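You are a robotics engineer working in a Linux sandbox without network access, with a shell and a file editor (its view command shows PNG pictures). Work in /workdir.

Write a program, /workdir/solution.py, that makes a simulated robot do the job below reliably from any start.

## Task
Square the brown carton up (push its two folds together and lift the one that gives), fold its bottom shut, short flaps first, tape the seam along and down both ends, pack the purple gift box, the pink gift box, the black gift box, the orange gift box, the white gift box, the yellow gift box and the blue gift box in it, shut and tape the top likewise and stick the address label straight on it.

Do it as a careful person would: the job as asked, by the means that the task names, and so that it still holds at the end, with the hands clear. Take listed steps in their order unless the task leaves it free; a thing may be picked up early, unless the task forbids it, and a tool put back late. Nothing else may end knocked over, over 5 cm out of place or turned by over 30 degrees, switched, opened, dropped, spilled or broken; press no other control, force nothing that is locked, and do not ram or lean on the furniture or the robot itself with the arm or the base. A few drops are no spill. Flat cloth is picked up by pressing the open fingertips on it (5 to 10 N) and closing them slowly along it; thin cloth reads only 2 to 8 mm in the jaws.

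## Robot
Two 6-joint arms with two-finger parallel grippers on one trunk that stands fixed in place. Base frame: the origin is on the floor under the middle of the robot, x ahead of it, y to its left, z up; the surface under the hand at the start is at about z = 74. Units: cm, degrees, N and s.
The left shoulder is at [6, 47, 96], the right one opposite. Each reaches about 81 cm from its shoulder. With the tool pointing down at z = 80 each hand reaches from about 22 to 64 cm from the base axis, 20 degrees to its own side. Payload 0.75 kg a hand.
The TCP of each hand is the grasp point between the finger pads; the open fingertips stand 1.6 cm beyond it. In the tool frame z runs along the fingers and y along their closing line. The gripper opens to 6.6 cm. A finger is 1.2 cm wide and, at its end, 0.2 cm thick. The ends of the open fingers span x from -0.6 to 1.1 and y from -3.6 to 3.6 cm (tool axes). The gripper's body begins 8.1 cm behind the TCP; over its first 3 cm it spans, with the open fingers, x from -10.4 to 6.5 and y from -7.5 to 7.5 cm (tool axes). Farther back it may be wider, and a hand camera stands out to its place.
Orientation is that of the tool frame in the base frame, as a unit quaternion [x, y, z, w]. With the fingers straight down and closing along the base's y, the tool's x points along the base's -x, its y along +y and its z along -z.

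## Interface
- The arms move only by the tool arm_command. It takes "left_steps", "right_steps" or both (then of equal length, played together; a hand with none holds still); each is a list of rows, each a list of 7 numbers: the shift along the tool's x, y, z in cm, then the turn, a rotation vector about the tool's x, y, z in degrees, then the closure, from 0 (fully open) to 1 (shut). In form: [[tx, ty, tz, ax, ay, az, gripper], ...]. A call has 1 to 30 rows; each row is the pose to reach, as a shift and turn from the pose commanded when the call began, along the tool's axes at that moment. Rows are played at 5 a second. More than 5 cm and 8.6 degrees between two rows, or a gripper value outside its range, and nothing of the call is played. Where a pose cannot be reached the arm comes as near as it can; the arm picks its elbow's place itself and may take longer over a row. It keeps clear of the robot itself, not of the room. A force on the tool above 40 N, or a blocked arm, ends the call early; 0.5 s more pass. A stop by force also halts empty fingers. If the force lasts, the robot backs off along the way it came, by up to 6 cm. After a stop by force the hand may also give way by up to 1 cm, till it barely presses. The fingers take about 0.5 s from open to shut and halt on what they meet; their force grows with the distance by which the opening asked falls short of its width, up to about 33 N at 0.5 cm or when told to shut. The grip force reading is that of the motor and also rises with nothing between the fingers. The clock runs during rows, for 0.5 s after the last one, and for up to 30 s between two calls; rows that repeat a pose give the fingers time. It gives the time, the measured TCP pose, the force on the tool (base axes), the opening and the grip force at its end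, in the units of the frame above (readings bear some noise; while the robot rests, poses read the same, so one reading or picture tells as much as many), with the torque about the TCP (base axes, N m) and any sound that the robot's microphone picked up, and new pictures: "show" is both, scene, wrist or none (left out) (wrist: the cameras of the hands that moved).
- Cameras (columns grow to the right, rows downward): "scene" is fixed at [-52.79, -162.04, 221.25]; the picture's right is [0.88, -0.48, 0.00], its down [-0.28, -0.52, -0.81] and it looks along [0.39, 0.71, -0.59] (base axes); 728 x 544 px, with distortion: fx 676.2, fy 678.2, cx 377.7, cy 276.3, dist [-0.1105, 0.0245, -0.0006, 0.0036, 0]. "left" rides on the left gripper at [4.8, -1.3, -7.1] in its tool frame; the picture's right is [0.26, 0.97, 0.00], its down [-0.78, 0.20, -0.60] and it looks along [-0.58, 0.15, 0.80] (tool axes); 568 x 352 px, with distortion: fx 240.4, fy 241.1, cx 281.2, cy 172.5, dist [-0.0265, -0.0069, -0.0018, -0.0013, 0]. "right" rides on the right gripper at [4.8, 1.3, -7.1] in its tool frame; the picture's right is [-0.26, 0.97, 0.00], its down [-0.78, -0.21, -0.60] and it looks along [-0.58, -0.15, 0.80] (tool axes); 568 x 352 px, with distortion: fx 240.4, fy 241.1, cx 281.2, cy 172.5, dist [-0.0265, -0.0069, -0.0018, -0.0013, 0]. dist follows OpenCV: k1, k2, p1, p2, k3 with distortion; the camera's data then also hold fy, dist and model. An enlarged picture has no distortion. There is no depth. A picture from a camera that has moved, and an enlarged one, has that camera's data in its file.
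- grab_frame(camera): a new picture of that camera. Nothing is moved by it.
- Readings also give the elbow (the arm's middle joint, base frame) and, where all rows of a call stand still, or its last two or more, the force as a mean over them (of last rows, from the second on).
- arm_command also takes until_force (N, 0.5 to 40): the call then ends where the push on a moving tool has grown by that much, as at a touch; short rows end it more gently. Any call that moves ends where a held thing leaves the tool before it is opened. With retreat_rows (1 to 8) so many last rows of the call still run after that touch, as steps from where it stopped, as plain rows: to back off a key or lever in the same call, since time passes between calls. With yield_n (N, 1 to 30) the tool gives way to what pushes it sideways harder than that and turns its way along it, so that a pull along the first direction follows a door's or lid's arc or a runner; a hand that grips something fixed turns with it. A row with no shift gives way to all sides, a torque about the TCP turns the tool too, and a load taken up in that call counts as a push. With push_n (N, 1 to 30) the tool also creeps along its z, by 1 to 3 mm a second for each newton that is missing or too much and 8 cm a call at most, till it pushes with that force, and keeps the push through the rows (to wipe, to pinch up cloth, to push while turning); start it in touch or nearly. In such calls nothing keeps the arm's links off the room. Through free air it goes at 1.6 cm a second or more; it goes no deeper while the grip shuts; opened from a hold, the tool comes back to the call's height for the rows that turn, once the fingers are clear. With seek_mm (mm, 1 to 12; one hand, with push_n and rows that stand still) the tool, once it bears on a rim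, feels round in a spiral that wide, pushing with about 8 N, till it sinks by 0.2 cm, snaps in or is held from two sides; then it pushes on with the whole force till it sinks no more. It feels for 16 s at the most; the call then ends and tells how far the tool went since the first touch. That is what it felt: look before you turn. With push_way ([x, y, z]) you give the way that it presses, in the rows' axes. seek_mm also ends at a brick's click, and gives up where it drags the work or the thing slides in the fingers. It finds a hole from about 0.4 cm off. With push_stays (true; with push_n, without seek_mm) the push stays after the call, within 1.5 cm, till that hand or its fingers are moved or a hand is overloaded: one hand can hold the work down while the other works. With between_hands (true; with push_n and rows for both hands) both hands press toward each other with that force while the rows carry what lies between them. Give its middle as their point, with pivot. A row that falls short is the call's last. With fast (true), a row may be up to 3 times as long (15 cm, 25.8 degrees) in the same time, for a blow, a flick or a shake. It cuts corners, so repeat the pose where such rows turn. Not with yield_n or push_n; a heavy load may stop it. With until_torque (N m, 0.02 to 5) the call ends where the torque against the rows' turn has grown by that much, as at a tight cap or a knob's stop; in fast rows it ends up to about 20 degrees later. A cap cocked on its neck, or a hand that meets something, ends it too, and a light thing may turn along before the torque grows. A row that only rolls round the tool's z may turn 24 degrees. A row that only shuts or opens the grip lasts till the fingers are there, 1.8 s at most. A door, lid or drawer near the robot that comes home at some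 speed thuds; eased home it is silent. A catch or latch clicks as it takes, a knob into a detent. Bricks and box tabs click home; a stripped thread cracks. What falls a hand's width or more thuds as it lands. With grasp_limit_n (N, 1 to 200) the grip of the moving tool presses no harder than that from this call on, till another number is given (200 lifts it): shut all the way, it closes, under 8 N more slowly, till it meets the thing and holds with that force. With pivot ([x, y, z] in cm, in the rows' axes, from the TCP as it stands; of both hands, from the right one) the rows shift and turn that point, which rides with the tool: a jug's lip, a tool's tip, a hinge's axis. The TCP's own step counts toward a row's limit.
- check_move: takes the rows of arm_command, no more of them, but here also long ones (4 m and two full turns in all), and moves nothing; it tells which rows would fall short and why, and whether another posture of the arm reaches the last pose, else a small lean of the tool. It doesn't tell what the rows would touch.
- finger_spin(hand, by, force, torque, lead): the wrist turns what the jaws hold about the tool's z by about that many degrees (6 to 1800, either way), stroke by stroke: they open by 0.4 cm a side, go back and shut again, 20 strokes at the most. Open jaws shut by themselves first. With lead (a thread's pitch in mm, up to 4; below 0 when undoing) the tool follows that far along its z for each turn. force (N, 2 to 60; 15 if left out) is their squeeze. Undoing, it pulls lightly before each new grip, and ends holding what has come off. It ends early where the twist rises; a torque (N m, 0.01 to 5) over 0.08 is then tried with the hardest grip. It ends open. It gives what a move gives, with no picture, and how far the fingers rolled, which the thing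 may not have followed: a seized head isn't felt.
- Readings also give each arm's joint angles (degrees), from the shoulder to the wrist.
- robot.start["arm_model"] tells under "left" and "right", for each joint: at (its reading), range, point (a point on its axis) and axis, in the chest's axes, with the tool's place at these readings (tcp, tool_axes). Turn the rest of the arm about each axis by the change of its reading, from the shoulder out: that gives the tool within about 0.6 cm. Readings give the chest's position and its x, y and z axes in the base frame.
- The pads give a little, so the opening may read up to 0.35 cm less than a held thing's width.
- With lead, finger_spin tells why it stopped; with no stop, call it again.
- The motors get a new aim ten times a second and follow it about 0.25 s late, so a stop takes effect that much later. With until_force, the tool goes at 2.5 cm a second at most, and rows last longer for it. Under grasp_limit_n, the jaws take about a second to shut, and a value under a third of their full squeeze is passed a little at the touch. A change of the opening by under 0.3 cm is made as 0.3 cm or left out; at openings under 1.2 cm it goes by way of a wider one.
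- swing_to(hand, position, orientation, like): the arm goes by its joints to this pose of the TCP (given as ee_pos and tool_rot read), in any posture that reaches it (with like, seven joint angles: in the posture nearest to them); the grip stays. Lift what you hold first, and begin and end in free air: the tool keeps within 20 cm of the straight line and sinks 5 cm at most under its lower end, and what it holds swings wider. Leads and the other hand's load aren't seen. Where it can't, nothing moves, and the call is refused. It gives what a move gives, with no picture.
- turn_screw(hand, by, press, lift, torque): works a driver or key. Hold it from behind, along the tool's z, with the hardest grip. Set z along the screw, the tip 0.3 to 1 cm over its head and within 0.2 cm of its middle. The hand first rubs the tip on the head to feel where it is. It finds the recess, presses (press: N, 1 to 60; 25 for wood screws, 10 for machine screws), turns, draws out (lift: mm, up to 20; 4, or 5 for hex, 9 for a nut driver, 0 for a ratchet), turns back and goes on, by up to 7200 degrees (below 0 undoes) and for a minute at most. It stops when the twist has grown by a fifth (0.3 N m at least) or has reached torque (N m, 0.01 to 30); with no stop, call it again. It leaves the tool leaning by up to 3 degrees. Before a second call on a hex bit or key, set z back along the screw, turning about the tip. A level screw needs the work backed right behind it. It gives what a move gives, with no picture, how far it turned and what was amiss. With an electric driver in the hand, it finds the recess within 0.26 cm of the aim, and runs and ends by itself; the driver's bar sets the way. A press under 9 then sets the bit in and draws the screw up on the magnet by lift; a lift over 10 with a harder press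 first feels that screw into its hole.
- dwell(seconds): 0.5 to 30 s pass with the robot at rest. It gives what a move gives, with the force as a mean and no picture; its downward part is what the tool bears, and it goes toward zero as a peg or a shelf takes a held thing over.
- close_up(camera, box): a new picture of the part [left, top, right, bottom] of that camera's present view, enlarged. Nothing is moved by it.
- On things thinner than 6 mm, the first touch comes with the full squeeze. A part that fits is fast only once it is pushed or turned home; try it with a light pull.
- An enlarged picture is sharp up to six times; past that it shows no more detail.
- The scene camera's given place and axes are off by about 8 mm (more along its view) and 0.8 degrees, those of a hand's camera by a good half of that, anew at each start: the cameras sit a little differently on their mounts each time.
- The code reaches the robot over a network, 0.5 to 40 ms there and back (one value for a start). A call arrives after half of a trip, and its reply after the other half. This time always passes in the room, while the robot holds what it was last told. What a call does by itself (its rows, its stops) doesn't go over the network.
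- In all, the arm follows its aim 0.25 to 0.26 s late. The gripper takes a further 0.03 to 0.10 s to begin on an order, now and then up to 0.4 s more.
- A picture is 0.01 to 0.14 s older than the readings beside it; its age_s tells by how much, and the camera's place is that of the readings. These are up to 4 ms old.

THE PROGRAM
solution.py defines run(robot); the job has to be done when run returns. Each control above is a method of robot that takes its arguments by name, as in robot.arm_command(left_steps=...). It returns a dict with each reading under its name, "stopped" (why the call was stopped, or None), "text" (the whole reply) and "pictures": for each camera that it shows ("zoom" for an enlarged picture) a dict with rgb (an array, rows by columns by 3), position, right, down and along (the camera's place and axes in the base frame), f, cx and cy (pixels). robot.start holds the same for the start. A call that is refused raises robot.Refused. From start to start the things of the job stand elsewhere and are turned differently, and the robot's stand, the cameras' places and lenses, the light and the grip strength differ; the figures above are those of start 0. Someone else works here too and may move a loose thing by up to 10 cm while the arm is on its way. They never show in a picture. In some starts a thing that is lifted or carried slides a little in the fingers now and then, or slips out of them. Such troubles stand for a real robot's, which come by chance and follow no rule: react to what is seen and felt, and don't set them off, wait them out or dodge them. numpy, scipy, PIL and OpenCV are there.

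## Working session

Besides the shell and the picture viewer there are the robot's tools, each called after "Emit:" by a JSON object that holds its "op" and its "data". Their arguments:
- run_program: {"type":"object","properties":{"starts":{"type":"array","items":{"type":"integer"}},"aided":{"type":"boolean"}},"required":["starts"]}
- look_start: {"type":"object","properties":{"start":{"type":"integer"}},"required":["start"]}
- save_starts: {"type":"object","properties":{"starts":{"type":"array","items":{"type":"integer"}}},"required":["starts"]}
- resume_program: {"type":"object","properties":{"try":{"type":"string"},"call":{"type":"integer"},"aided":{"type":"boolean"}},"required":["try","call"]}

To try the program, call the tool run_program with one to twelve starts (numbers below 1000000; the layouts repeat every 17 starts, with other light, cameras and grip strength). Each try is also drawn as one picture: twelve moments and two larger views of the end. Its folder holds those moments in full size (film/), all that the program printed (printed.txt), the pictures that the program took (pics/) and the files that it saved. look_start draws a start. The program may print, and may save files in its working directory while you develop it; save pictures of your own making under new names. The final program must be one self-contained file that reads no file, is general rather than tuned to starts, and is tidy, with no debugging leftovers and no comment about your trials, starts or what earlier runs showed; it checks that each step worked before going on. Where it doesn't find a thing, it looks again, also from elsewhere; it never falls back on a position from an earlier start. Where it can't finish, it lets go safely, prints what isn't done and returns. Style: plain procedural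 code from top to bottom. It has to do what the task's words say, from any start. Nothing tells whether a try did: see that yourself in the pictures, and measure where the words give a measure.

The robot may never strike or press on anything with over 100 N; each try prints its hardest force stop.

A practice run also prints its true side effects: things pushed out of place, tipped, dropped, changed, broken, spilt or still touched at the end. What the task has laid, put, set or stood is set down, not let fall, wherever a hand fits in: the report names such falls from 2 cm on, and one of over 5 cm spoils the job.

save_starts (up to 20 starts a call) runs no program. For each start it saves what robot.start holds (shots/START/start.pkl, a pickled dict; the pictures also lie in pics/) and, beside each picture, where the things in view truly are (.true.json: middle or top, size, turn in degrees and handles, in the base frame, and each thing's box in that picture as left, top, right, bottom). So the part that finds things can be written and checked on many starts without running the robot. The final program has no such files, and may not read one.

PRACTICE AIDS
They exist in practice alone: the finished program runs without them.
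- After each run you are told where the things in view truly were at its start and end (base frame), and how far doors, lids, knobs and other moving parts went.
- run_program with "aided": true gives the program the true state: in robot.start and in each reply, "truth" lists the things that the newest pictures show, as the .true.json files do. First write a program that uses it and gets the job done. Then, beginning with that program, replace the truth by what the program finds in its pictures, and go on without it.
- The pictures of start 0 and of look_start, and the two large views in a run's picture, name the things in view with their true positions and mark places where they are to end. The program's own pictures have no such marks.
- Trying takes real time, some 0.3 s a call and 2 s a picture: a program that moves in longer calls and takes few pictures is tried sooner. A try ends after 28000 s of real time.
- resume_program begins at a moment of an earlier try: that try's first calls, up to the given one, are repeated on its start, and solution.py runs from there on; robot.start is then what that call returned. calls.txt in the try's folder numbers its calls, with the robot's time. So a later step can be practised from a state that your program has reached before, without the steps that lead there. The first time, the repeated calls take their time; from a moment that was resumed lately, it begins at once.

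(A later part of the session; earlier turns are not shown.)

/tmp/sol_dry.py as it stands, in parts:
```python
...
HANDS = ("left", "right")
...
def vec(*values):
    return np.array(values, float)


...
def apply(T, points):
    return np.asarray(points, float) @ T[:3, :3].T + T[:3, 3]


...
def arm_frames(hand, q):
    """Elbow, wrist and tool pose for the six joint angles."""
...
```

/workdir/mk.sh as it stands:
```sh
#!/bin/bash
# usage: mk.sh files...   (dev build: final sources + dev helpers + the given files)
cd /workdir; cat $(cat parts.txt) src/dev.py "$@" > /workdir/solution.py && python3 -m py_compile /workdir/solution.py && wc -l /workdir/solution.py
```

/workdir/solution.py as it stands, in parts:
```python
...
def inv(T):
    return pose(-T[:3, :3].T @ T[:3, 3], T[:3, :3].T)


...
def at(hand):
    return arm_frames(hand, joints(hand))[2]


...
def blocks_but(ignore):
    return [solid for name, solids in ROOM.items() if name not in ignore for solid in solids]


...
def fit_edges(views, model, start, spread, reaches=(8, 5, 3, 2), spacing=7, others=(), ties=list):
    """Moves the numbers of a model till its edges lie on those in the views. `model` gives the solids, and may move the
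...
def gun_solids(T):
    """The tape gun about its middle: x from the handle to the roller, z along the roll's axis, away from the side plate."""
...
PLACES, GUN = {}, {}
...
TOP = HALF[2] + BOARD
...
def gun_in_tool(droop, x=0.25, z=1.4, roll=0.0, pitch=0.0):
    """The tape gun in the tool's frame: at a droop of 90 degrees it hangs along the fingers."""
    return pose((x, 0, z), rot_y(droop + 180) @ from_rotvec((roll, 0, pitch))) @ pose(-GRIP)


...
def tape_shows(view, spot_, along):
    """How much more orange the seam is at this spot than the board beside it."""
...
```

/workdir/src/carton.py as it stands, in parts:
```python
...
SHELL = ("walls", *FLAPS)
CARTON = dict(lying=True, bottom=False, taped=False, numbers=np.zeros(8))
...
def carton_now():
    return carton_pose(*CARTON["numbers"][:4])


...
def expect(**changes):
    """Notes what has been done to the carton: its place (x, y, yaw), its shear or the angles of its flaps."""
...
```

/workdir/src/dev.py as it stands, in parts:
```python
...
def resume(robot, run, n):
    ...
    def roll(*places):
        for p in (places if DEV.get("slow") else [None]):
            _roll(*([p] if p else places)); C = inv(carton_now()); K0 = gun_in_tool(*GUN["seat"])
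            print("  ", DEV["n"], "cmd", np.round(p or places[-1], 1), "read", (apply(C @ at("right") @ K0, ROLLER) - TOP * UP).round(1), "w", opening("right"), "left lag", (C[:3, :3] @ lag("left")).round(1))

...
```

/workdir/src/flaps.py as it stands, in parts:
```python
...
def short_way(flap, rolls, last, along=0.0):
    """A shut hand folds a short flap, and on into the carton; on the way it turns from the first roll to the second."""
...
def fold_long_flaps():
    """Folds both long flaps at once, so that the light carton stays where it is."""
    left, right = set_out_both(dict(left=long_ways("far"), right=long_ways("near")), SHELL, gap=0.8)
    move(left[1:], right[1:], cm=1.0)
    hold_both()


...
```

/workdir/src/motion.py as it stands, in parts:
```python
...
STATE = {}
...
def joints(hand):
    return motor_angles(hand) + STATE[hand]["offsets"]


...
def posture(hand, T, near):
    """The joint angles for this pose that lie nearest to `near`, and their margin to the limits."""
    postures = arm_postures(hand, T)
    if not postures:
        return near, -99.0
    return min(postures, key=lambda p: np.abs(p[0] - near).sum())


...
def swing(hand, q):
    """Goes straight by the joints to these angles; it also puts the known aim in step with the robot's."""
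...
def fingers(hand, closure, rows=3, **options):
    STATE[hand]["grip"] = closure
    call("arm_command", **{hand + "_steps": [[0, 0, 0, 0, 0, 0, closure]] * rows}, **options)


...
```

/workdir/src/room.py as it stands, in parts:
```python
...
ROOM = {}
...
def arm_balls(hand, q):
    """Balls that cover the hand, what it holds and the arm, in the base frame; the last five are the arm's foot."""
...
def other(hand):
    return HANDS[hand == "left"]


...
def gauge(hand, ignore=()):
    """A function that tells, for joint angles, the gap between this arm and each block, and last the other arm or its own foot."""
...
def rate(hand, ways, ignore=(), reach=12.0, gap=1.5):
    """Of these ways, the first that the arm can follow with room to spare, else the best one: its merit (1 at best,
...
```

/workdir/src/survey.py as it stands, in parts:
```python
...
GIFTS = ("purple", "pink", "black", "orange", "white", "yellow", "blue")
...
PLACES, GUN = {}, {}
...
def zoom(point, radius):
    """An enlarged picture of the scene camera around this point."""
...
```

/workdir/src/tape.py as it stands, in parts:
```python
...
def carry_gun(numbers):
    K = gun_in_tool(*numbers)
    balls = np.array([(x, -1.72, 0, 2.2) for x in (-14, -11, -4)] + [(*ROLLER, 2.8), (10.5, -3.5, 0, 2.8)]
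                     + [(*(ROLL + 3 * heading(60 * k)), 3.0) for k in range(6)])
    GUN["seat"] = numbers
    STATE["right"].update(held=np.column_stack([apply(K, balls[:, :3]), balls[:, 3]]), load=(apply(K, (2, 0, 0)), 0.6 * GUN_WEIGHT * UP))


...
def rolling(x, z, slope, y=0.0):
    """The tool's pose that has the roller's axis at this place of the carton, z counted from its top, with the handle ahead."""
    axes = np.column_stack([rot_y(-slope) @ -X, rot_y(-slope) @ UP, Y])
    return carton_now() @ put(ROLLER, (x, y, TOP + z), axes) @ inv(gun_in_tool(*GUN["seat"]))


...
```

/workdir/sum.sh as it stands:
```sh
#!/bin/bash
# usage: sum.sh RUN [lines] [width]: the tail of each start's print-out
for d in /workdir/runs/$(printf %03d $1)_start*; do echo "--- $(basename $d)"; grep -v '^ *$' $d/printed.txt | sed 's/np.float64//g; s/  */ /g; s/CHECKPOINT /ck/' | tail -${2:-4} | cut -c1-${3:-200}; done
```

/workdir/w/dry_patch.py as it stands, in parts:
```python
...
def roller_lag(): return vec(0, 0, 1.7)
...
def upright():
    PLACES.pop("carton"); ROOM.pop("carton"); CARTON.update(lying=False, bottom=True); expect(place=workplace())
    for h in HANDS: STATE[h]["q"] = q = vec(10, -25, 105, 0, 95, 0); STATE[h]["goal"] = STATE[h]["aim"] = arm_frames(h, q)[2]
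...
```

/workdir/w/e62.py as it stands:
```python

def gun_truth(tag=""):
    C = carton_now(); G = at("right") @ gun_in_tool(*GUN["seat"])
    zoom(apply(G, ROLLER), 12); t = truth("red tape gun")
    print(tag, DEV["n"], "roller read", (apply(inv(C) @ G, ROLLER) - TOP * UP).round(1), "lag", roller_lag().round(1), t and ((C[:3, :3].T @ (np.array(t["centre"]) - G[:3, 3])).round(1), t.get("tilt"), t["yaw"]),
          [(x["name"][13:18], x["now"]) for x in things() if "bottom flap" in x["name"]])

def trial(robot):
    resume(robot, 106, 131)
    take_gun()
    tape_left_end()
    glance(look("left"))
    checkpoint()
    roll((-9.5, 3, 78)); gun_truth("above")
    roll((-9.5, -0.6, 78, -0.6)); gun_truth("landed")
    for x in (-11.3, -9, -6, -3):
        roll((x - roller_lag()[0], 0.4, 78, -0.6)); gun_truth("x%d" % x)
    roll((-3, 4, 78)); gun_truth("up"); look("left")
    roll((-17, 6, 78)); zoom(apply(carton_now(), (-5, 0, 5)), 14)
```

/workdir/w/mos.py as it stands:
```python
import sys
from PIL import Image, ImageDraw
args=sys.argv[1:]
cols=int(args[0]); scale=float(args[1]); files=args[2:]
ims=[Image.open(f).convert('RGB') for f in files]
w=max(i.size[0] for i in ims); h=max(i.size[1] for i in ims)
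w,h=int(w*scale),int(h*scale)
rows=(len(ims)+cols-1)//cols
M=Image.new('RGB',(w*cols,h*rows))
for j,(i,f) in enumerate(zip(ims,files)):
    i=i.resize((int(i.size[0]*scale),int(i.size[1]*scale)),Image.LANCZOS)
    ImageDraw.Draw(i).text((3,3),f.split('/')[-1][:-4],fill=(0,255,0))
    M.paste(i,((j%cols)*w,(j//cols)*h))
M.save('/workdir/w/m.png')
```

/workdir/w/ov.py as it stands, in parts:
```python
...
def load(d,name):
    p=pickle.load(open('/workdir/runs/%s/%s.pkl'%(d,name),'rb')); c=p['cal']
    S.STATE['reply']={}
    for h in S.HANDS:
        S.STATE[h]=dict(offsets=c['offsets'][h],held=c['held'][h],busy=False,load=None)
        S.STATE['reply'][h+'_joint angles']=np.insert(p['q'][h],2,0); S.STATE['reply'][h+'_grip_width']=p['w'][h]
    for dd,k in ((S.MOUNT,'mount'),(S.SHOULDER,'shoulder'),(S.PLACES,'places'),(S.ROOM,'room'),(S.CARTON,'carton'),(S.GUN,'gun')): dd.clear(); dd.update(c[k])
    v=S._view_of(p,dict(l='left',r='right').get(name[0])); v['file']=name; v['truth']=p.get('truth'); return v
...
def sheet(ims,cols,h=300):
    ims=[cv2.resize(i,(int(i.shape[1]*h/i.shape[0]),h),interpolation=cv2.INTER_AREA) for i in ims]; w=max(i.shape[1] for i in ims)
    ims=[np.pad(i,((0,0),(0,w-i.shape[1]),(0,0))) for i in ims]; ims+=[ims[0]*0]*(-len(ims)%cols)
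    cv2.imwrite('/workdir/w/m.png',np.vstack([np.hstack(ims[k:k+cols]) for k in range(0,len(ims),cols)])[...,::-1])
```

View /workdir/w/m.png

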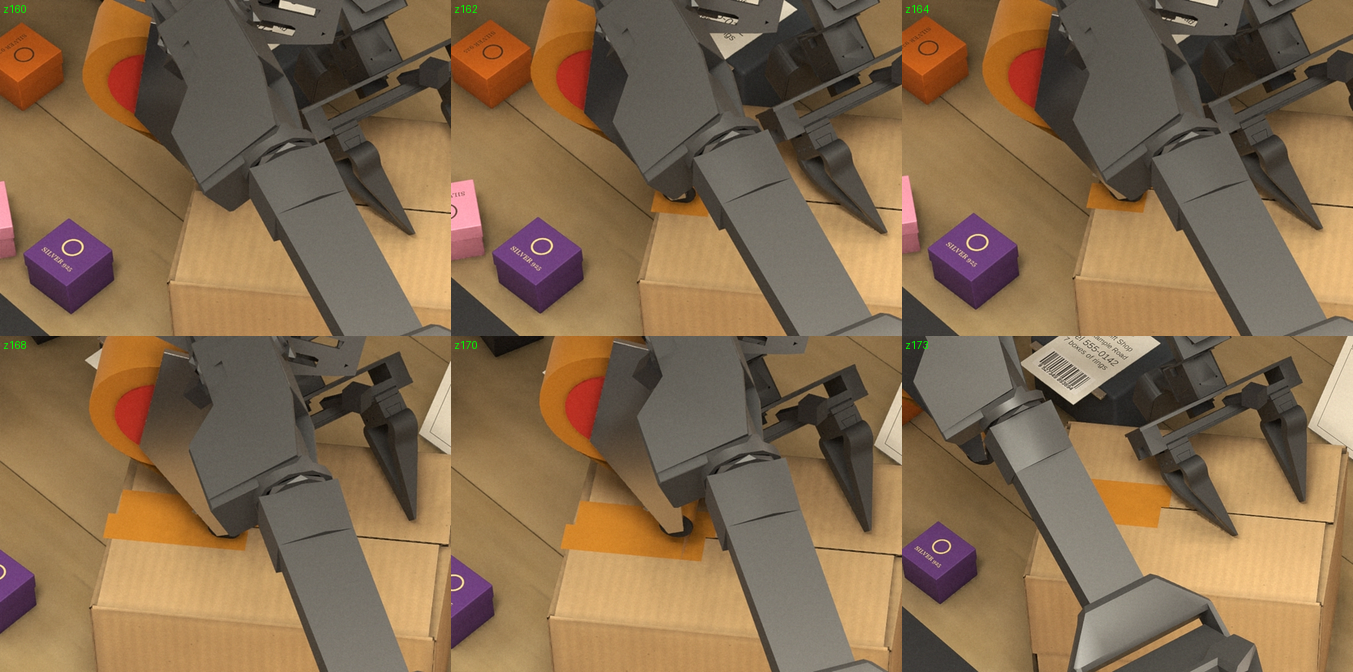

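```bash
cd /workdir; python3 - <<'EOF'
s = open('w/e62.py').read()
s = s[:s.index('def trial')] + '''def trial(robot):
    resume(robot, 106, 131)
    STATE["reply"] = robot.start; STATE["right"]["grip"] = 1.0; del ROOM["gun"], PLACES["gun"]
    carry_gun(vec(153, .1, 1.2, -.4, .6)); expect(place=(38, -1.9, -52.3)); swing("right", joints("right"))
    roll((-9.5, 3, 78)); gun_truth("above")
    roll((-9.5, -0.6, 78, -0.6)); gun_truth("landed")
    for x in (-11.3, -9, -7):
        roll((x - roller_lag()[0], 0.3, 78, -0.6)); gun_truth("x%d" % x)
    roll((-7, 4, 78), (-4, 4, 70), (-4, 0.3, 70, -0.6), (-2, 0.3, 70, -0.6)); gun_truth("70")
    roll((-2, 4, 70), (-19, 6, 78)); zoom(apply(carton_now(), (-5, 0, 5)), 14)
'''
open('w/e63.py','w').write(s)
EOF
./mk.sh w/e63.py
```

```text
2423 /workdir/solution.py
```

Emit:
{"op": "resume_program", "data": {"try": "106_start5", "call": 156, "aided": true}}

```text
start 5: the program ran to its end; ended at 317 s after 16 calls; force stops 0; side effects: order carton back bottom is still touched; order carton front bottom is still touched; order gun is still touched; picture: runs/108_start5/film.png
truly, at the start (base frame, cm): purple gift box middle [26.6, 20.2, 75.9], turned -87.0 degrees; brown carton inside top [35.2, 2.5, 82.8], turned -90.0 degrees; pink gift box middle [24.4, 28.7, 75.9], turned 148.0 degrees; black gift box middle [58.2, 0.0, 75.9], turned -158.0 degrees; orange gift box middle [38.0, 39.8, 75.9], turned -177.0 degrees; white gift box middle [43.0, -51.0, 75.9], turned -14.0 degrees; yellow gift box middle [32.4, -56.6, 75.9], turned 162.0 degrees; blue gift box middle [55.4, -55.3, 75.9], turned 118.0 degrees; address label middle [51.2, 26.0, 81.5], turned -90.0 degrees; brown carton left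 bottom flap middle [30.7, 6.0, 74.9], turned to 0.0 degrees (shut 90.0, open 0.0); brown carton left wall middle [39.7, 6.0, 74.9], turned to 2.0 degrees (shut 90.0, open 0.0); brown carton front bottom flap middle [30.3, 2.5, 74.2], turned to 0.0 degrees (shut 90.0, open 0.0); brown carton left top flap middle [48.7, 6.0, 74.9], turned to 0.0 degrees (shut 90.0, open 0.0); brown carton front top flap middle [49.1, 2.5, 74.2], turned to 0.0 degrees (shut 90.0, open 0.0); brown carton back bottom flap middle [30.3, -14.5, 75.2], turned to 0.0 degrees (shut 90.0, open 0.0); brown carton back wall middle [39.7, -14.5, 75.2], turned to 178.0 degrees (shut 90.0, open 0.0)
truly, at the end (base frame, cm): brown carton middle [30.3, -7.0, 87.6], turned -52.0 degrees; purple gift box middle [26.6, 20.2, 75.9], turned -87.0 degrees; brown carton inside top [37.1, -1.6, 92.1], turned -52.0 degrees; pink gift box middle [24.4, 28.7, 75.9], turned 148.0 degrees; black gift box middle [51.3, 41.6, 75.9], turned 165.0 degrees; orange gift box middle [38.0, 39.8, 75.9], turned -177.0 degrees; white gift box middle [43.0, -51.0, 75.9], turned -14.0 degrees; yellow gift box middle [32.4, -56.6, 75.9], turned 162.0 degrees; blue gift box middle [55.4, -55.3, 75.9], turned 118.0 degrees; address label middle [51.2, 26.0, 81.5], turned -90.0 degrees; brown carton right bottom flap middle [42.3, -8.1, 91.4], turned to 101.8 degrees (shut 90.0, open 0.0); brown carton back bottom flap middle [40.9, 0.5, 92.7], turned to 90.5 degrees (shut 90.0, open 0.0); brown carton front bottom flap middle [33.7, -4.3, 92.7], turned to 90.5 degrees (shut 90.0, open 0.0); brown carton right wall middle [44.8, -11.5, 87.6], turned to 87.7 degrees (shut 90.0, open 0.0); brown carton back wall middle [44.3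, 3.2, 87.6], turned to 92.3 degrees (shut 90.0, open 0.0); red tape gun middle [24.7, 15.5, 112.8], turned 91.0 degrees
truly, parts that move: brown carton left bottom flap turns from 90 (shut) to 0 (open) degrees: 0 at the start, 0 to 102 on the way, 102 at the end; brown carton left wall turns from 90 (shut) to 0 (open) degrees: 2 at the start, 2 to 2 on the way, 2 at the end; brown carton front bottom flap turns from 90 (shut) to 0 (open) degrees: 0 at the start, 0 to 90.6 on the way, 90.5 at the end; brown carton left top flap turns from 90 (shut) to 0 (open) degrees: 0 at the start, 0 to 0 on the way, 0 at the end; brown carton front top flap turns from 90 (shut) to 0 (open) degrees: 0 at the start, 0 to 0 on the way, 0 at the end; brown carton back bottom flap turns from 90 (shut) to 0 (open) degrees: 0 at the start, 0 to 90.6 on the way, 90.5 at the end; brown carton back wall turns from 90 (shut) to 0 (open) degrees: 178 at the start, 92.3 to 178 on the way, 92.3 at the end; brown carton right bottom flap turns from 90 (shut) to 0 (open) degrees: 102 at the start, 101.8 to 102 on the way, 101.8 at the end
```

```bash
cd /workdir; ./sum.sh 108 12 200; R=runs/108_start5; python3 w/mos.py 3 0.62 $(ls $R/z*.png | tail -6)
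```

```text
--- 108_start5
above 134 roller read [-9.6 0.4 2.7] lag [-0.1 0.4 -0.3] (array([-0.9, -0. , -1. ]), 83, 94.0) [('right', 101.9), ('back ', 90.5), ('front', 90.5)]
landed 136 roller read [-9.5 0.4 2.1] lag [0. 1. 2.7] (array([-1., -0., -1.]), 80, 87.0) [('right', 101.9), ('back ', 90.6), ('front', 90.5)]
x-11 138 roller read [-10.9 0.5 2.2] lag [0.5 1.1 1.9] (array([-0.8, 0. , -1.1]), 80, 83.0) [('right', 101.9), ('back ', 90.6), ('front', 90.5)]
x-9 140 roller read [-10.2 0.2 2.3] lag [-0.7 0.8 2. ] (array([-0.8, 0.2, -1.2]), 80, 87.0) [('right', 101.9), ('back ', 90.6), ('front', 90.5)]
x-7 142 roller read [-6.9 0.2 2.1] lag [-0.6 0.8 1.8] (array([-0.8, 0.1, -1. ]), 80, 87.0) [('right', 101.9), ('back ', 90.6), ('front', 90.5)]
70 144 roller read [-4.7 -0.1 2.1] lag [-2.7 0.5 1.8] (array([-1.1, 0.3, -0.9]), 81, 106.0) [('right', 101.8), ('back ', 90.5), ('front', 90.6)]
```

View /workdir/w/m.png

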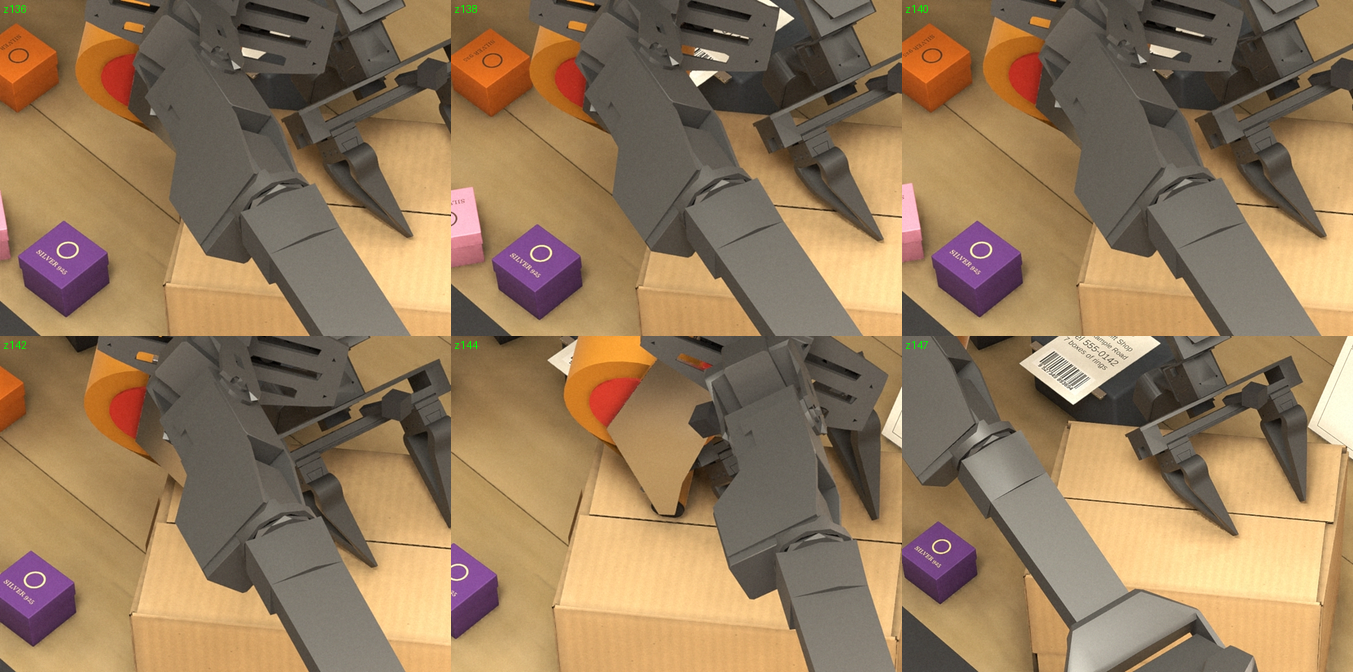

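```bash
cd /workdir; cat > /tmp/g5.py <<'EOF'
import sys, glob, os; sys.path[:0] = ['/workdir', '/workdir/w']
import numpy as np, cv2, solution as S, ov
from solution import *
def triples(d):
    f = {os.path.basename(p)[:-4] for p in glob.glob('/workdir/runs/%s/[lrz]*.pkl' % d)}
    return [n for n in range(100, 700) if {"r%03d" % n, "l%03d" % (n + 1), "z%03d" % (n + 2)} <= f]
for d in sys.argv[1:]:
    tr = triples(d)
    for k in range(0, len(tr), 5):
        ov.load(d, "r%03d" % tr[k + 1]); seat = np.array(GUN["seat"]); out = []
        for n in tr[k:k + 5]:
            z = ov.load(d, "z%03d" % (n + 2)); th = z["truth"]["things"] if isinstance(z["truth"], dict) else z["truth"]
            g = [x for x in th if "gun" in x["name"]]
            v = ov.load(d, "r%03d" % n); T = at("right")
            c = apply(inv(T), g[0]["centre"]) if g else np.zeros(3)
            x, _, sh = fit_edges([v], lambda x: gun_solids(T @ gun_in_tool(x[0], *seat[1:3], *(seat[3:] + x[1:])))[:1], (seat[0], 0, 0), (10, 1, 2), (24, 16, 10, 6, 4, 3, 2))
            out.append("%.1f(%.1f z%.1f)" % (x[0] - seat[0], sh, c[2]))
        print(d[-7:], "%.0f" % seat[0], " ".join(out))
EOF
python3 /tmp/g5.py 106_start{0,2,3,4,5,6,7,11} | sed 's/  */ /g'
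```

```text
_start0 140 -4.6(0.3 z5.9) -3.8(0.5 z5.7) -5.6(0.6 z6.1) -7.0(0.4 z7.0) 1.6(0.4 z7.2)
_start0 144 -4.9(0.4 z5.3) -4.0(0.5 z5.1) 0.4(0.7 z5.4) 0.2(0.3 z5.9) 1.3(0.3 z6.1)
_start2 145 -1.3(0.6 z4.9) -1.2(0.6 z5.0) -2.5(0.6 z5.2) 4.1(0.7 z5.8) 4.7(0.6 z5.6)
_start3 146 0.2(0.7 z5.8) -0.3(0.6 z5.5) 0.5(0.8 z5.8) 2.4(0.6 z6.2) 4.3(0.4 z6.1)
_start3 145 0.1(0.7 z5.8) -0.4(0.7 z5.7) 2.0(0.8 z5.8) 4.7(0.5 z6.0) 8.0(0.4 z5.8)
_start4 141 0.8(0.9 z5.7) 2.6(0.7 z5.8) 3.1(0.9 z5.9) -1.3(0.9 z6.0) -2.2(0.8 z6.4)
_start4 139 0.8(0.9 z5.9) 2.5(0.7 z6.0) 1.6(0.7 z6.3) -0.6(0.9 z6.2) -1.5(0.9 z6.6)
_start5 147 -3.5(0.9 z5.0) -4.6(1.0 z5.0) -1.9(0.9 z5.1) -5.5(0.9 z5.6) -3.8(0.9 z5.7)
_start6 140 -0.5(0.9 z6.2) 1.7(0.7 z6.2) -2.3(0.7 z6.5) -5.8(1.0 z7.0) 2.0(0.5 z7.4)
_start6 142 -0.8(0.9 z5.9) 1.8(0.7 z5.9) 1.6(0.9 z6.1) -3.2(1.0 z6.3) 10.6(0.6 z6.7)
_start6 144 -0.6(0.9 z5.9) 2.2(0.6 z5.8) 1.4(0.9 z5.8) 0.5(0.9 z5.9) 10.3(0.4 z6.0)
_start7 148 -3.6(0.8 z5.2) -2.0(0.6 z5.4) -4.7(0.7 z5.5) -4.6(0.6 z5.2) -0.5(0.6 z5.2)
_start7 149 4.3(0.7 z5.1) 4.1(0.7 z5.3) 4.1(0.6 z5.4) 3.3(0.6 z5.3) 6.2(0.5 z5.5)
_start7 146 -3.2(0.7 z5.4) -0.3(0.6 z5.6) -5.5(0.7 z5.7) 3.3(0.7 z5.3) 11.8(0.6 z5.2)
start11 149 4.0(0.7 z5.2) 4.5(0.6 z5.4) 6.7(0.6 z5.5) 1.9(0.6 z5.9) 9.1(0.7 z5.6)
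```

```bash
cd /workdir; cat > /tmp/cov.py <<'EOF'
upright()
for g in GIFTS: ROOM.pop(g); PLACES.pop(g)
for h in HANDS: fingers(h, 1.0)
import itertools
def pair(ways, ignore, gap=0.8):
    rated = [[(k,) + rate(hand, [way], (*ignore, other(hand)), 12, gap) for k, way in enumerate(ways[hand])] for hand in HANDS]
    rated = [[i for i in items if i[1] > -0.6] for items in rated]
    bodies = [[np.array([arm_balls(hand, posture(hand, T, item[4])[0]) for T in item[3]]) for item in items] for hand, items in zip(HANDS, rated)]
    out = []
    for l, a in zip(rated[0], bodies[0]):
        for r, b in zip(rated[1], bodies[1]):
            apart = (np.linalg.norm(a[:, :, None, :3] - b[:, None, :, :3], axis=3) - a[:, :, None, 3] - b[:, None, :, 3]).min()
            out.append((round(min(l[1], r[1], apart / 1.5), 2), l[0], r[0], round(l[1], 1), round(r[1], 1), round(apart, 1)))
    return sorted(out)[::-1]
L = [(roll, along) for roll in (45, 20, 65, -135, -160) for along in (4.0,)]
Rr = [(roll, along) for roll in (58, -58, 122, -122, 75, 40) for along in (3.0, 0, -3.0)]
for place in ((37.4,-2.6,-47.3), (37,-3,-50), (35,-1.7,-51), (39,-3,-45), (39,-3,-55), (35,-5,-45), (37,0,-56), (37,0,-44)):
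    expect(place=place, near=-44, far=-44)
    ways = dict(left=[short_way("lefthand", (roll, roll), 96, a) for roll, a in L], right=[short_way("righthand", (roll, roll), 170, a) for roll, a in Rr])
    print("\n", place, [(float(m), L[l][0], Rr[r], float(a), float(b), float(c)) for m, l, r, a, b, c in pair(ways, ("walls", "lefthand", "righthand"))[:3]], end="")
EOF
./mk.sh; time OMP_NUM_THREADS=1 python3 -u w/dry.py "$(cat /tmp/cov.py)" 2
```

```text
2406 /workdir/solution.py
start 2 
 (37.4, -2.6, -47.3) [(0.98, 65, (40, -3.0), 1.0, 1.0, 2.0), (0.98, 65, (-58, -3.0), 1.0, 1.0, 2.3), (0.98, 20, (40, -3.0), 1.0, 1.0, 2.6)]
 (37, -3, -50) [(0.98, 65, (40, -3.0), 1.0, 1.0, 2.0), (0.98, 65, (-58, -3.0), 1.0, 1.0, 2.3), (0.98, 20, (40, -3.0), 1.0, 1.0, 2.6)]
 (35, -1.7, -51) [(0.98, 65, (40, -3.0), 1.0, 1.0, 2.0), (0.98, 65, (40, 0), 1.0, 1.0, 1.5), (0.98, 65, (-58, -3.0), 1.0, 1.0, 2.3)]
 (39, -3, -45) [(0.97, -160, (40, -3.0), 1.0, 1.0, 2.8), (0.97, -160, (122, -3.0), 1.0, 1.0, 5.2), (0.97, -160, (-58, -3.0), 1.0, 1.0, 7.5)]
 (39, -3, -55) [(0.98, -160, (40, -3.0), 1.0, 1.0, 2.8), (0.98, -160, (-58, -3.0), 1.0, 1.0, 7.5), (0.98, -160, (-58, 0), 1.0, 1.0, 6.4)]
 (35, -5, -45) [(0.98, 65, (40, -3.0), 1.0, 1.0, 2.0), (0.98, 65, (-58, -3.0), 1.0, 1.0, 2.3), (0.98, 65, (-58, 0), 1.0, 1.0, 1.8)]
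 (37, 0, -56) [(0.98, -160, (40, -3.0), 1.0, 1.0, 2.8), (0.98, -160, (-58, -3.0), 1.0, 1.0, 7.5), (0.98, -160, (-58, 0), 1.0, 1.0, 6.4)]
 (37, 0, -44) [(0.97, -160, (40, -3.0), 1.0, 1.0, 2.8), (0.97, -160, (122, -3.0), 1.0, 1.0, 5.2), (0.97, -160, (-58, -3.0), 1.0, 1.0, 7.5)]ok 2 calls 4s
real	0m4.516s
user	0m4.258s
sys	0m0.166s
```

```bash
cd /workdir; cat > /tmp/g6.py <<'EOF'
import sys, glob, os; sys.path[:0] = ['/workdir', '/workdir/w']
import numpy as np, cv2, solution as S, ov
from solution import *
ims = []
for d, ns in (("107_start5", (164, 166, 168, 170)), ("108_start5", (142, 144))):
    for n in ns:
        v = ov.load(d, "z%03d" % n)
        a, b = arm_balls("right", joints("right")), arm_balls("left", joints("left"))
        apart = (np.linalg.norm(a[:, None, :3] - b[None, :, :3], axis=2) - a[:, None, 3] - b[None, :, 3]).min()
        print(d, n, "apart %.1f" % apart, [round(float(tape_shows(v, vec(x, 0, TOP + 0.1), X)), 2) for x in (-11.3, -10.5, -9.5, -8.5, -7.5)])
        im = v["rgb"].copy(); m = cv2.resize((v["arms"] < 900).astype(np.uint8), im.shape[1::-1], interpolation=0) > 0; im[m] = im[m] * 0.5 + (0, 0, 120); ims.append(im)
ov.sheet(ims[:4], 4, 250)
EOF
python3 /tmp/g6.py; grep -n "def tints_at" -A10 src/survey.py
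```

```text
107_start5 164 apart 2.9 [0.0, 0.0, 0.0, 0.0, 0.0]
107_start5 166 apart -0.7 [0.58, 0.58, 0.58, 0.0, 0.0]
107_start5 168 apart -2.4 [0.56, 0.57, 0.57, 0.58, 0.58]
107_start5 170 apart -2.1 [0.54, 0.52, 0.57, 0.58, 0.58]
108_start5 142 apart -0.1 [0.02, 0.01, 0.0, 0.0, 0.0]
108_start5 144 apart -2.3 [-0.01, -0.03, -0.02, 0.01, 0.02]
154:def tints_at(view, points):
155-    """Redness, blueness and lightness at those of these points that show, and whether each is free of glare."""
156-    pixels, seen = sight(view, points)
157-    colours = view["tone"][pixels[seen, 1].round().astype(int), pixels[seen, 0].round().astype(int)] ** 2
158-    logs = np.log(colours + 4)
159-    return np.column_stack([logs[:, 0] - logs[:, 1], logs[:, 2] - logs[:, 1], logs.mean(1)]), colours.max(1, initial=0) < 250
160-
161-
162-def is_brown(tints):
163-    return (tints[:, 0] > 0.03) & (tints[:, 1] < -0.12)
164-
```

View /workdir/w/m.png

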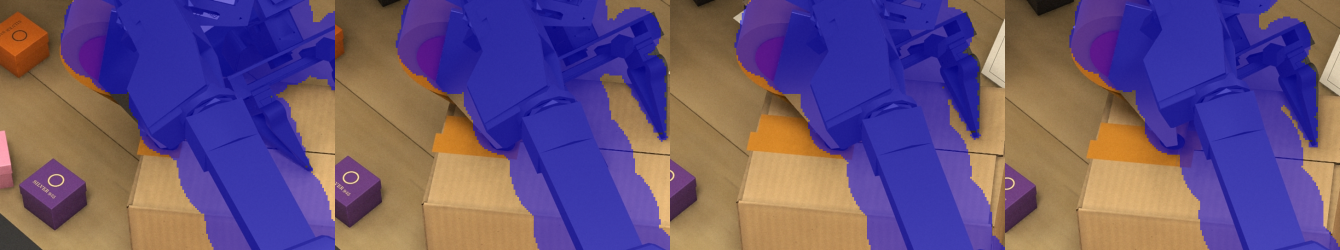

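```bash
cd /workdir; cat > /tmp/cov.py <<'EOF'
import glob, pickle
eyes = [pickle.load(open(f, "rb"))["pictures"]["scene"]["position"] for f in glob.glob("/workdir/shots/*/start.pkl")]
eyes = np.array(eyes); print(len(eyes), eyes.min(0), eyes.max(0))
upright()
for g in GIFTS: ROOM.pop(g); PLACES.pop(g)
for bottom in (False, True):
    CARTON["bottom"] = bottom; expect(place=(37.5, -2.5, -51), near=0, far=0, lefthand=92, righthand=92)
    for h in HANDS: STATE[h]["q"] = q = vec(10, -25, 105, 0, 95, 0); STATE[h]["goal"] = STATE[h]["aim"] = arm_frames(h, q)[2]; STATE[h]["held"] = np.zeros((0, 4)); fingers(h, 1.0)
    fold_long_flaps(); carry_gun(vec(145, .8, 1.2, 0, 0)); ROOM.pop("gun", None)
    q0 = rate("right", [[rolling(-17.5, -1, 88), rolling(-9.3, -4.8, 88), rolling(-9, 0, 78), rolling(12, 0, 78)]], (*SHELL, "left"))[3]
    pts = apply(carton_now(), [(x, y, TOP) for x in (-11, -10) for y in (-5, -1.2, 1.2)])
    res = []
    for x in (-22, -18, -14, -9, -5, -1, 3):
        for y in (-14, -10, -6, 0, 5):
            for z in (4, 8):
                T = rolling(x, z, 78, y); q, margin = posture("right", T, q0); balls = arm_balls("right", q)
                gap = gauge("right", SHELL)(q).min(); cov = []
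                for eye in eyes:
                    lines = (pts - eye) / np.linalg.norm(pts - eye, axis=1)[:, None]; c = balls[:, :3] - eye
                    cov.append((np.sqrt((c ** 2).sum(1) - (lines @ c.T) ** 2) - balls[:, 3]).min())
                res.append((round(min(min(cov), gap, margin / 5), 1), x, y, z, round(min(cov), 1), round(gap, 1), round(margin)))
    print(bottom, [tuple(map(float, r)) for r in sorted(res)[::-1][:6]])
EOF
time OMP_NUM_THREADS=1 python3 -u w/dry.py "$(cat /tmp/cov.py)" 2
```

```text
start 2 17 [ -92.34 -162.04  140.84] [ 23.22  39.52 230.51]
False [(-2.7, -22.0, -14.0, 4.0, -2.7, 6.6, 49.0), (-3.1, -22.0, -14.0, 8.0, -3.1, 6.6, 37.0), (-3.2, 3.0, -6.0, 8.0, -3.2, 2.9, 59.0), (-3.2, -22.0, -6.0, 4.0, -3.2, 7.5, 32.0), (-3.2, -22.0, -10.0, 4.0, -3.2, 7.5, 41.0), (-3.3, -9.0, -6.0, 8.0, -3.3, 4.6, 48.0)]
True [(-2.8, -9.0, -6.0, 4.0, -2.8, 4.2, 70.0), (-2.8, -14.0, 0.0, 8.0, -2.8, 2.5, 47.0), (-2.8, -14.0, 0.0, 4.0, -2.8, 2.8, 55.0), (-3.1, -9.0, -6.0, 8.0, -3.1, 4.6, 68.0), (-3.2, -9.0, -14.0, 8.0, -3.2, 4.6, 76.0), (-3.3, -18.0, 0.0, 8.0, -3.3, 2.2, 38.0)]
ok 21 calls 2s
real	0m2.422s
user	0m2.202s
sys	0m0.149s
```

```bash
cd /workdir; cat > /tmp/g7.py <<'EOF'
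import sys, glob, os; sys.path[:0] = ['/workdir', '/workdir/w']
import numpy as np, cv2, solution as S, ov
from solution import *
def triples(d):
    f = {os.path.basename(p)[:-4] for p in glob.glob('/workdir/runs/%s/[lrz]*.pkl' % d)}
    return [n for n in range(100, 700) if {"r%03d" % n, "l%03d" % (n + 1), "z%03d" % (n + 2)} <= f]
for d in sys.argv[1:]:
    tr = triples(d)
    for k in range(0, len(tr), 5)[:2]:
        ov.load(d, "r%03d" % tr[k + 1]); seat = np.array(GUN["seat"]); out = []
        for n in tr[k:k + 5]:
            vs = [ov.load(d, "%s%03d" % (c, n + j)) for j, c in enumerate("rlz")]; T = at("right"); z = vs[2]
            th = z["truth"]["things"] if isinstance(z["truth"], dict) else z["truth"]
            g = [x for x in th if "gun" in x["name"]]
            model = lambda x: gun_solids(T @ gun_in_tool(*x))
            tilt = lambda x: np.degrees(np.arccos((T @ gun_in_tool(*x))[2, 2]))
            x, e, sh = fit_edges(vs[1:], model, (seat[0], 0.8, 1.2, 0, 0), (8, .3, .3, 1, 1), (16, 10, 6, 4, 3, 2), others=blocks_but(["gun"]))
            y = max((fit_edges(vs, model, (dr, .25, 1, 0, 0), (10, 1, 1, 2, 3), (24, 16, 10, 6, 4, 3, 2), others=blocks_but(["gun"])) for dr in (seat[0], seat[0] - 12, seat[0] + 12)), key=lambda f: f[2])[0]
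            out.append("%+.0f/%+.0f e%.2f s%.1f" % (tilt(y) - g[0]["tilt"], tilt(x) - g[0]["tilt"], e[0], sh) if g else "-")
        print(d[-7:], z["eye"][:3, 3].round(), " | ".join(out))
EOF
python3 /tmp/g7.py 106_start{0,2,3,4,5,6,7,11} 103_start{1,9} | sed 's/  */ /g'
```

```text
_start0 [ -53. -162. 221.] -0/-0 e0.18 s0.7 | -3/-2 e1.05 s0.6 | -5/-1 e0.63 s0.7 | -0/-0 e0.35 s0.7 | -2/-0 e0.56 s0.7
_start0 [ -53. -162. 221.] -1/-0 e0.18 s0.7 | -1/-1 e0.51 s0.7 | -1/-1 e0.82 s0.8 | -0/-0 e0.36 s0.7 | -1/+0 e0.74 s0.6
_start2 [ -18. -101. 226.] +1/+0 e0.21 s0.7 | +0/-1 e0.27 s0.8 | +1/+1 e0.41 s0.7 | +0/+0 e0.21 s0.7 | +0/-0 e0.37 s0.5
_start3 [ 20. -86. 147.] -0/-0 e0.16 s0.7 | +1/+0 e0.25 s0.8 | +1/+0 e0.25 s0.7 | +0/+0 e0.33 s0.7 | +1/+1 e0.47 s0.4
_start3 [ 20. -86. 147.] +0/+0 e0.18 s0.7 | +0/+0 e0.23 s0.8 | +2/+1 e0.25 s0.7 | +0/-0 e0.36 s0.7 | +2/+1 e1.05 s0.3
_start4 [ 18. 40. 172.] -0/-0 e0.18 s0.7 | -1/-1 e0.19 s0.8 | +0/+0 e0.16 s0.8 | -0/-0 e0.14 s0.7 | +0/-0 e0.15 s0.8
_start4 [ 18. 40. 172.] -0/+0 e0.18 s0.7 | -0/-0 e0.19 s0.8 | +0/+0 e0.16 s0.8 | +0/+0 e0.13 s0.7 | +0/-0 e0.15 s0.8
_start5 [-46. -89. 232.] +1/+0 e0.27 s0.6 | +2/+1 e1.79 s0.7 | +4/+3 e1.42 s0.6 | +1/+1 e0.23 s0.7 | -1/-2 e0.36 s0.6
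_start6 [-16. -79. 142.] +1/+0 e0.30 s0.7 | -10/-1 e1.38 s0.6 | -1/+2 e1.41 s0.7 | +0/+0 e0.95 s0.6 | -0/-0 e0.48 s0.6
_start6 [-16. -79. 142.] +1/+1 e0.32 s0.7 | -3/-1 e1.49 s0.5 | -1/+1 e1.63 s0.9 | +0/+1 e0.68 s0.7 | -1/+1 e0.60 s0.5
_start7 [-29. -78. 187.] +2/+1 e0.77 s0.7 | +3/+0 e0.76 s0.7 | +3/+1 e1.24 s0.6 | +1/+1 e0.25 s0.6 | +0/+1 e0.46 s0.4
_start7 [-29. -78. 187.] +2/+0 e0.81 s0.6 | -10/+0 e0.84 s0.9 | +4/+1 e0.67 s0.7 | +0/-0 e0.26 s0.6 | +0/+1 e0.71 s0.3
start11 [ 23. -75. 158.] +1/+1 e0.16 s0.7 | +1/+1 e0.20 s0.8 | +2/+0 e0.25 s0.7 | +0/-0 e0.21 s0.7 | +3/+2 e0.66 s0.4
_start1 [ 8. -67. 169.] +1/+0 e0.37 s0.6 | +1/+0 e0.21 s0.7 | -1/-0 e0.28 s0.7 | +1/+1 e0.24 s0.6 | +0/+1 e0.72 s0.5
_start1 [ 8. -67. 169.] +1/+1 e0.45 s0.6 | +0/+0 e0.21 s0.7 | +2/+0 e0.23 s0.6 | +1/+0 e0.23 s0.6 | -1/-0 e0.63 s0.4
_start9 [ 14. -16. 189.] +1/-0 e0.36 s0.9 | +1/+1 e0.47 s0.7 | +3/+3 e0.70 s0.7 | +0/+0 e0.18 s0.7 | -0/+1 e0.20 s0.6
_start9 [ 14. -16. 189.] -0/-1 e0.42 s0.9 | +1/-0 e0.48 s0.7 | +2/+2 e2.20 s0.9 | -0/+0 e0.17 s0.7 | +0/+1 e0.21 s0.6
```

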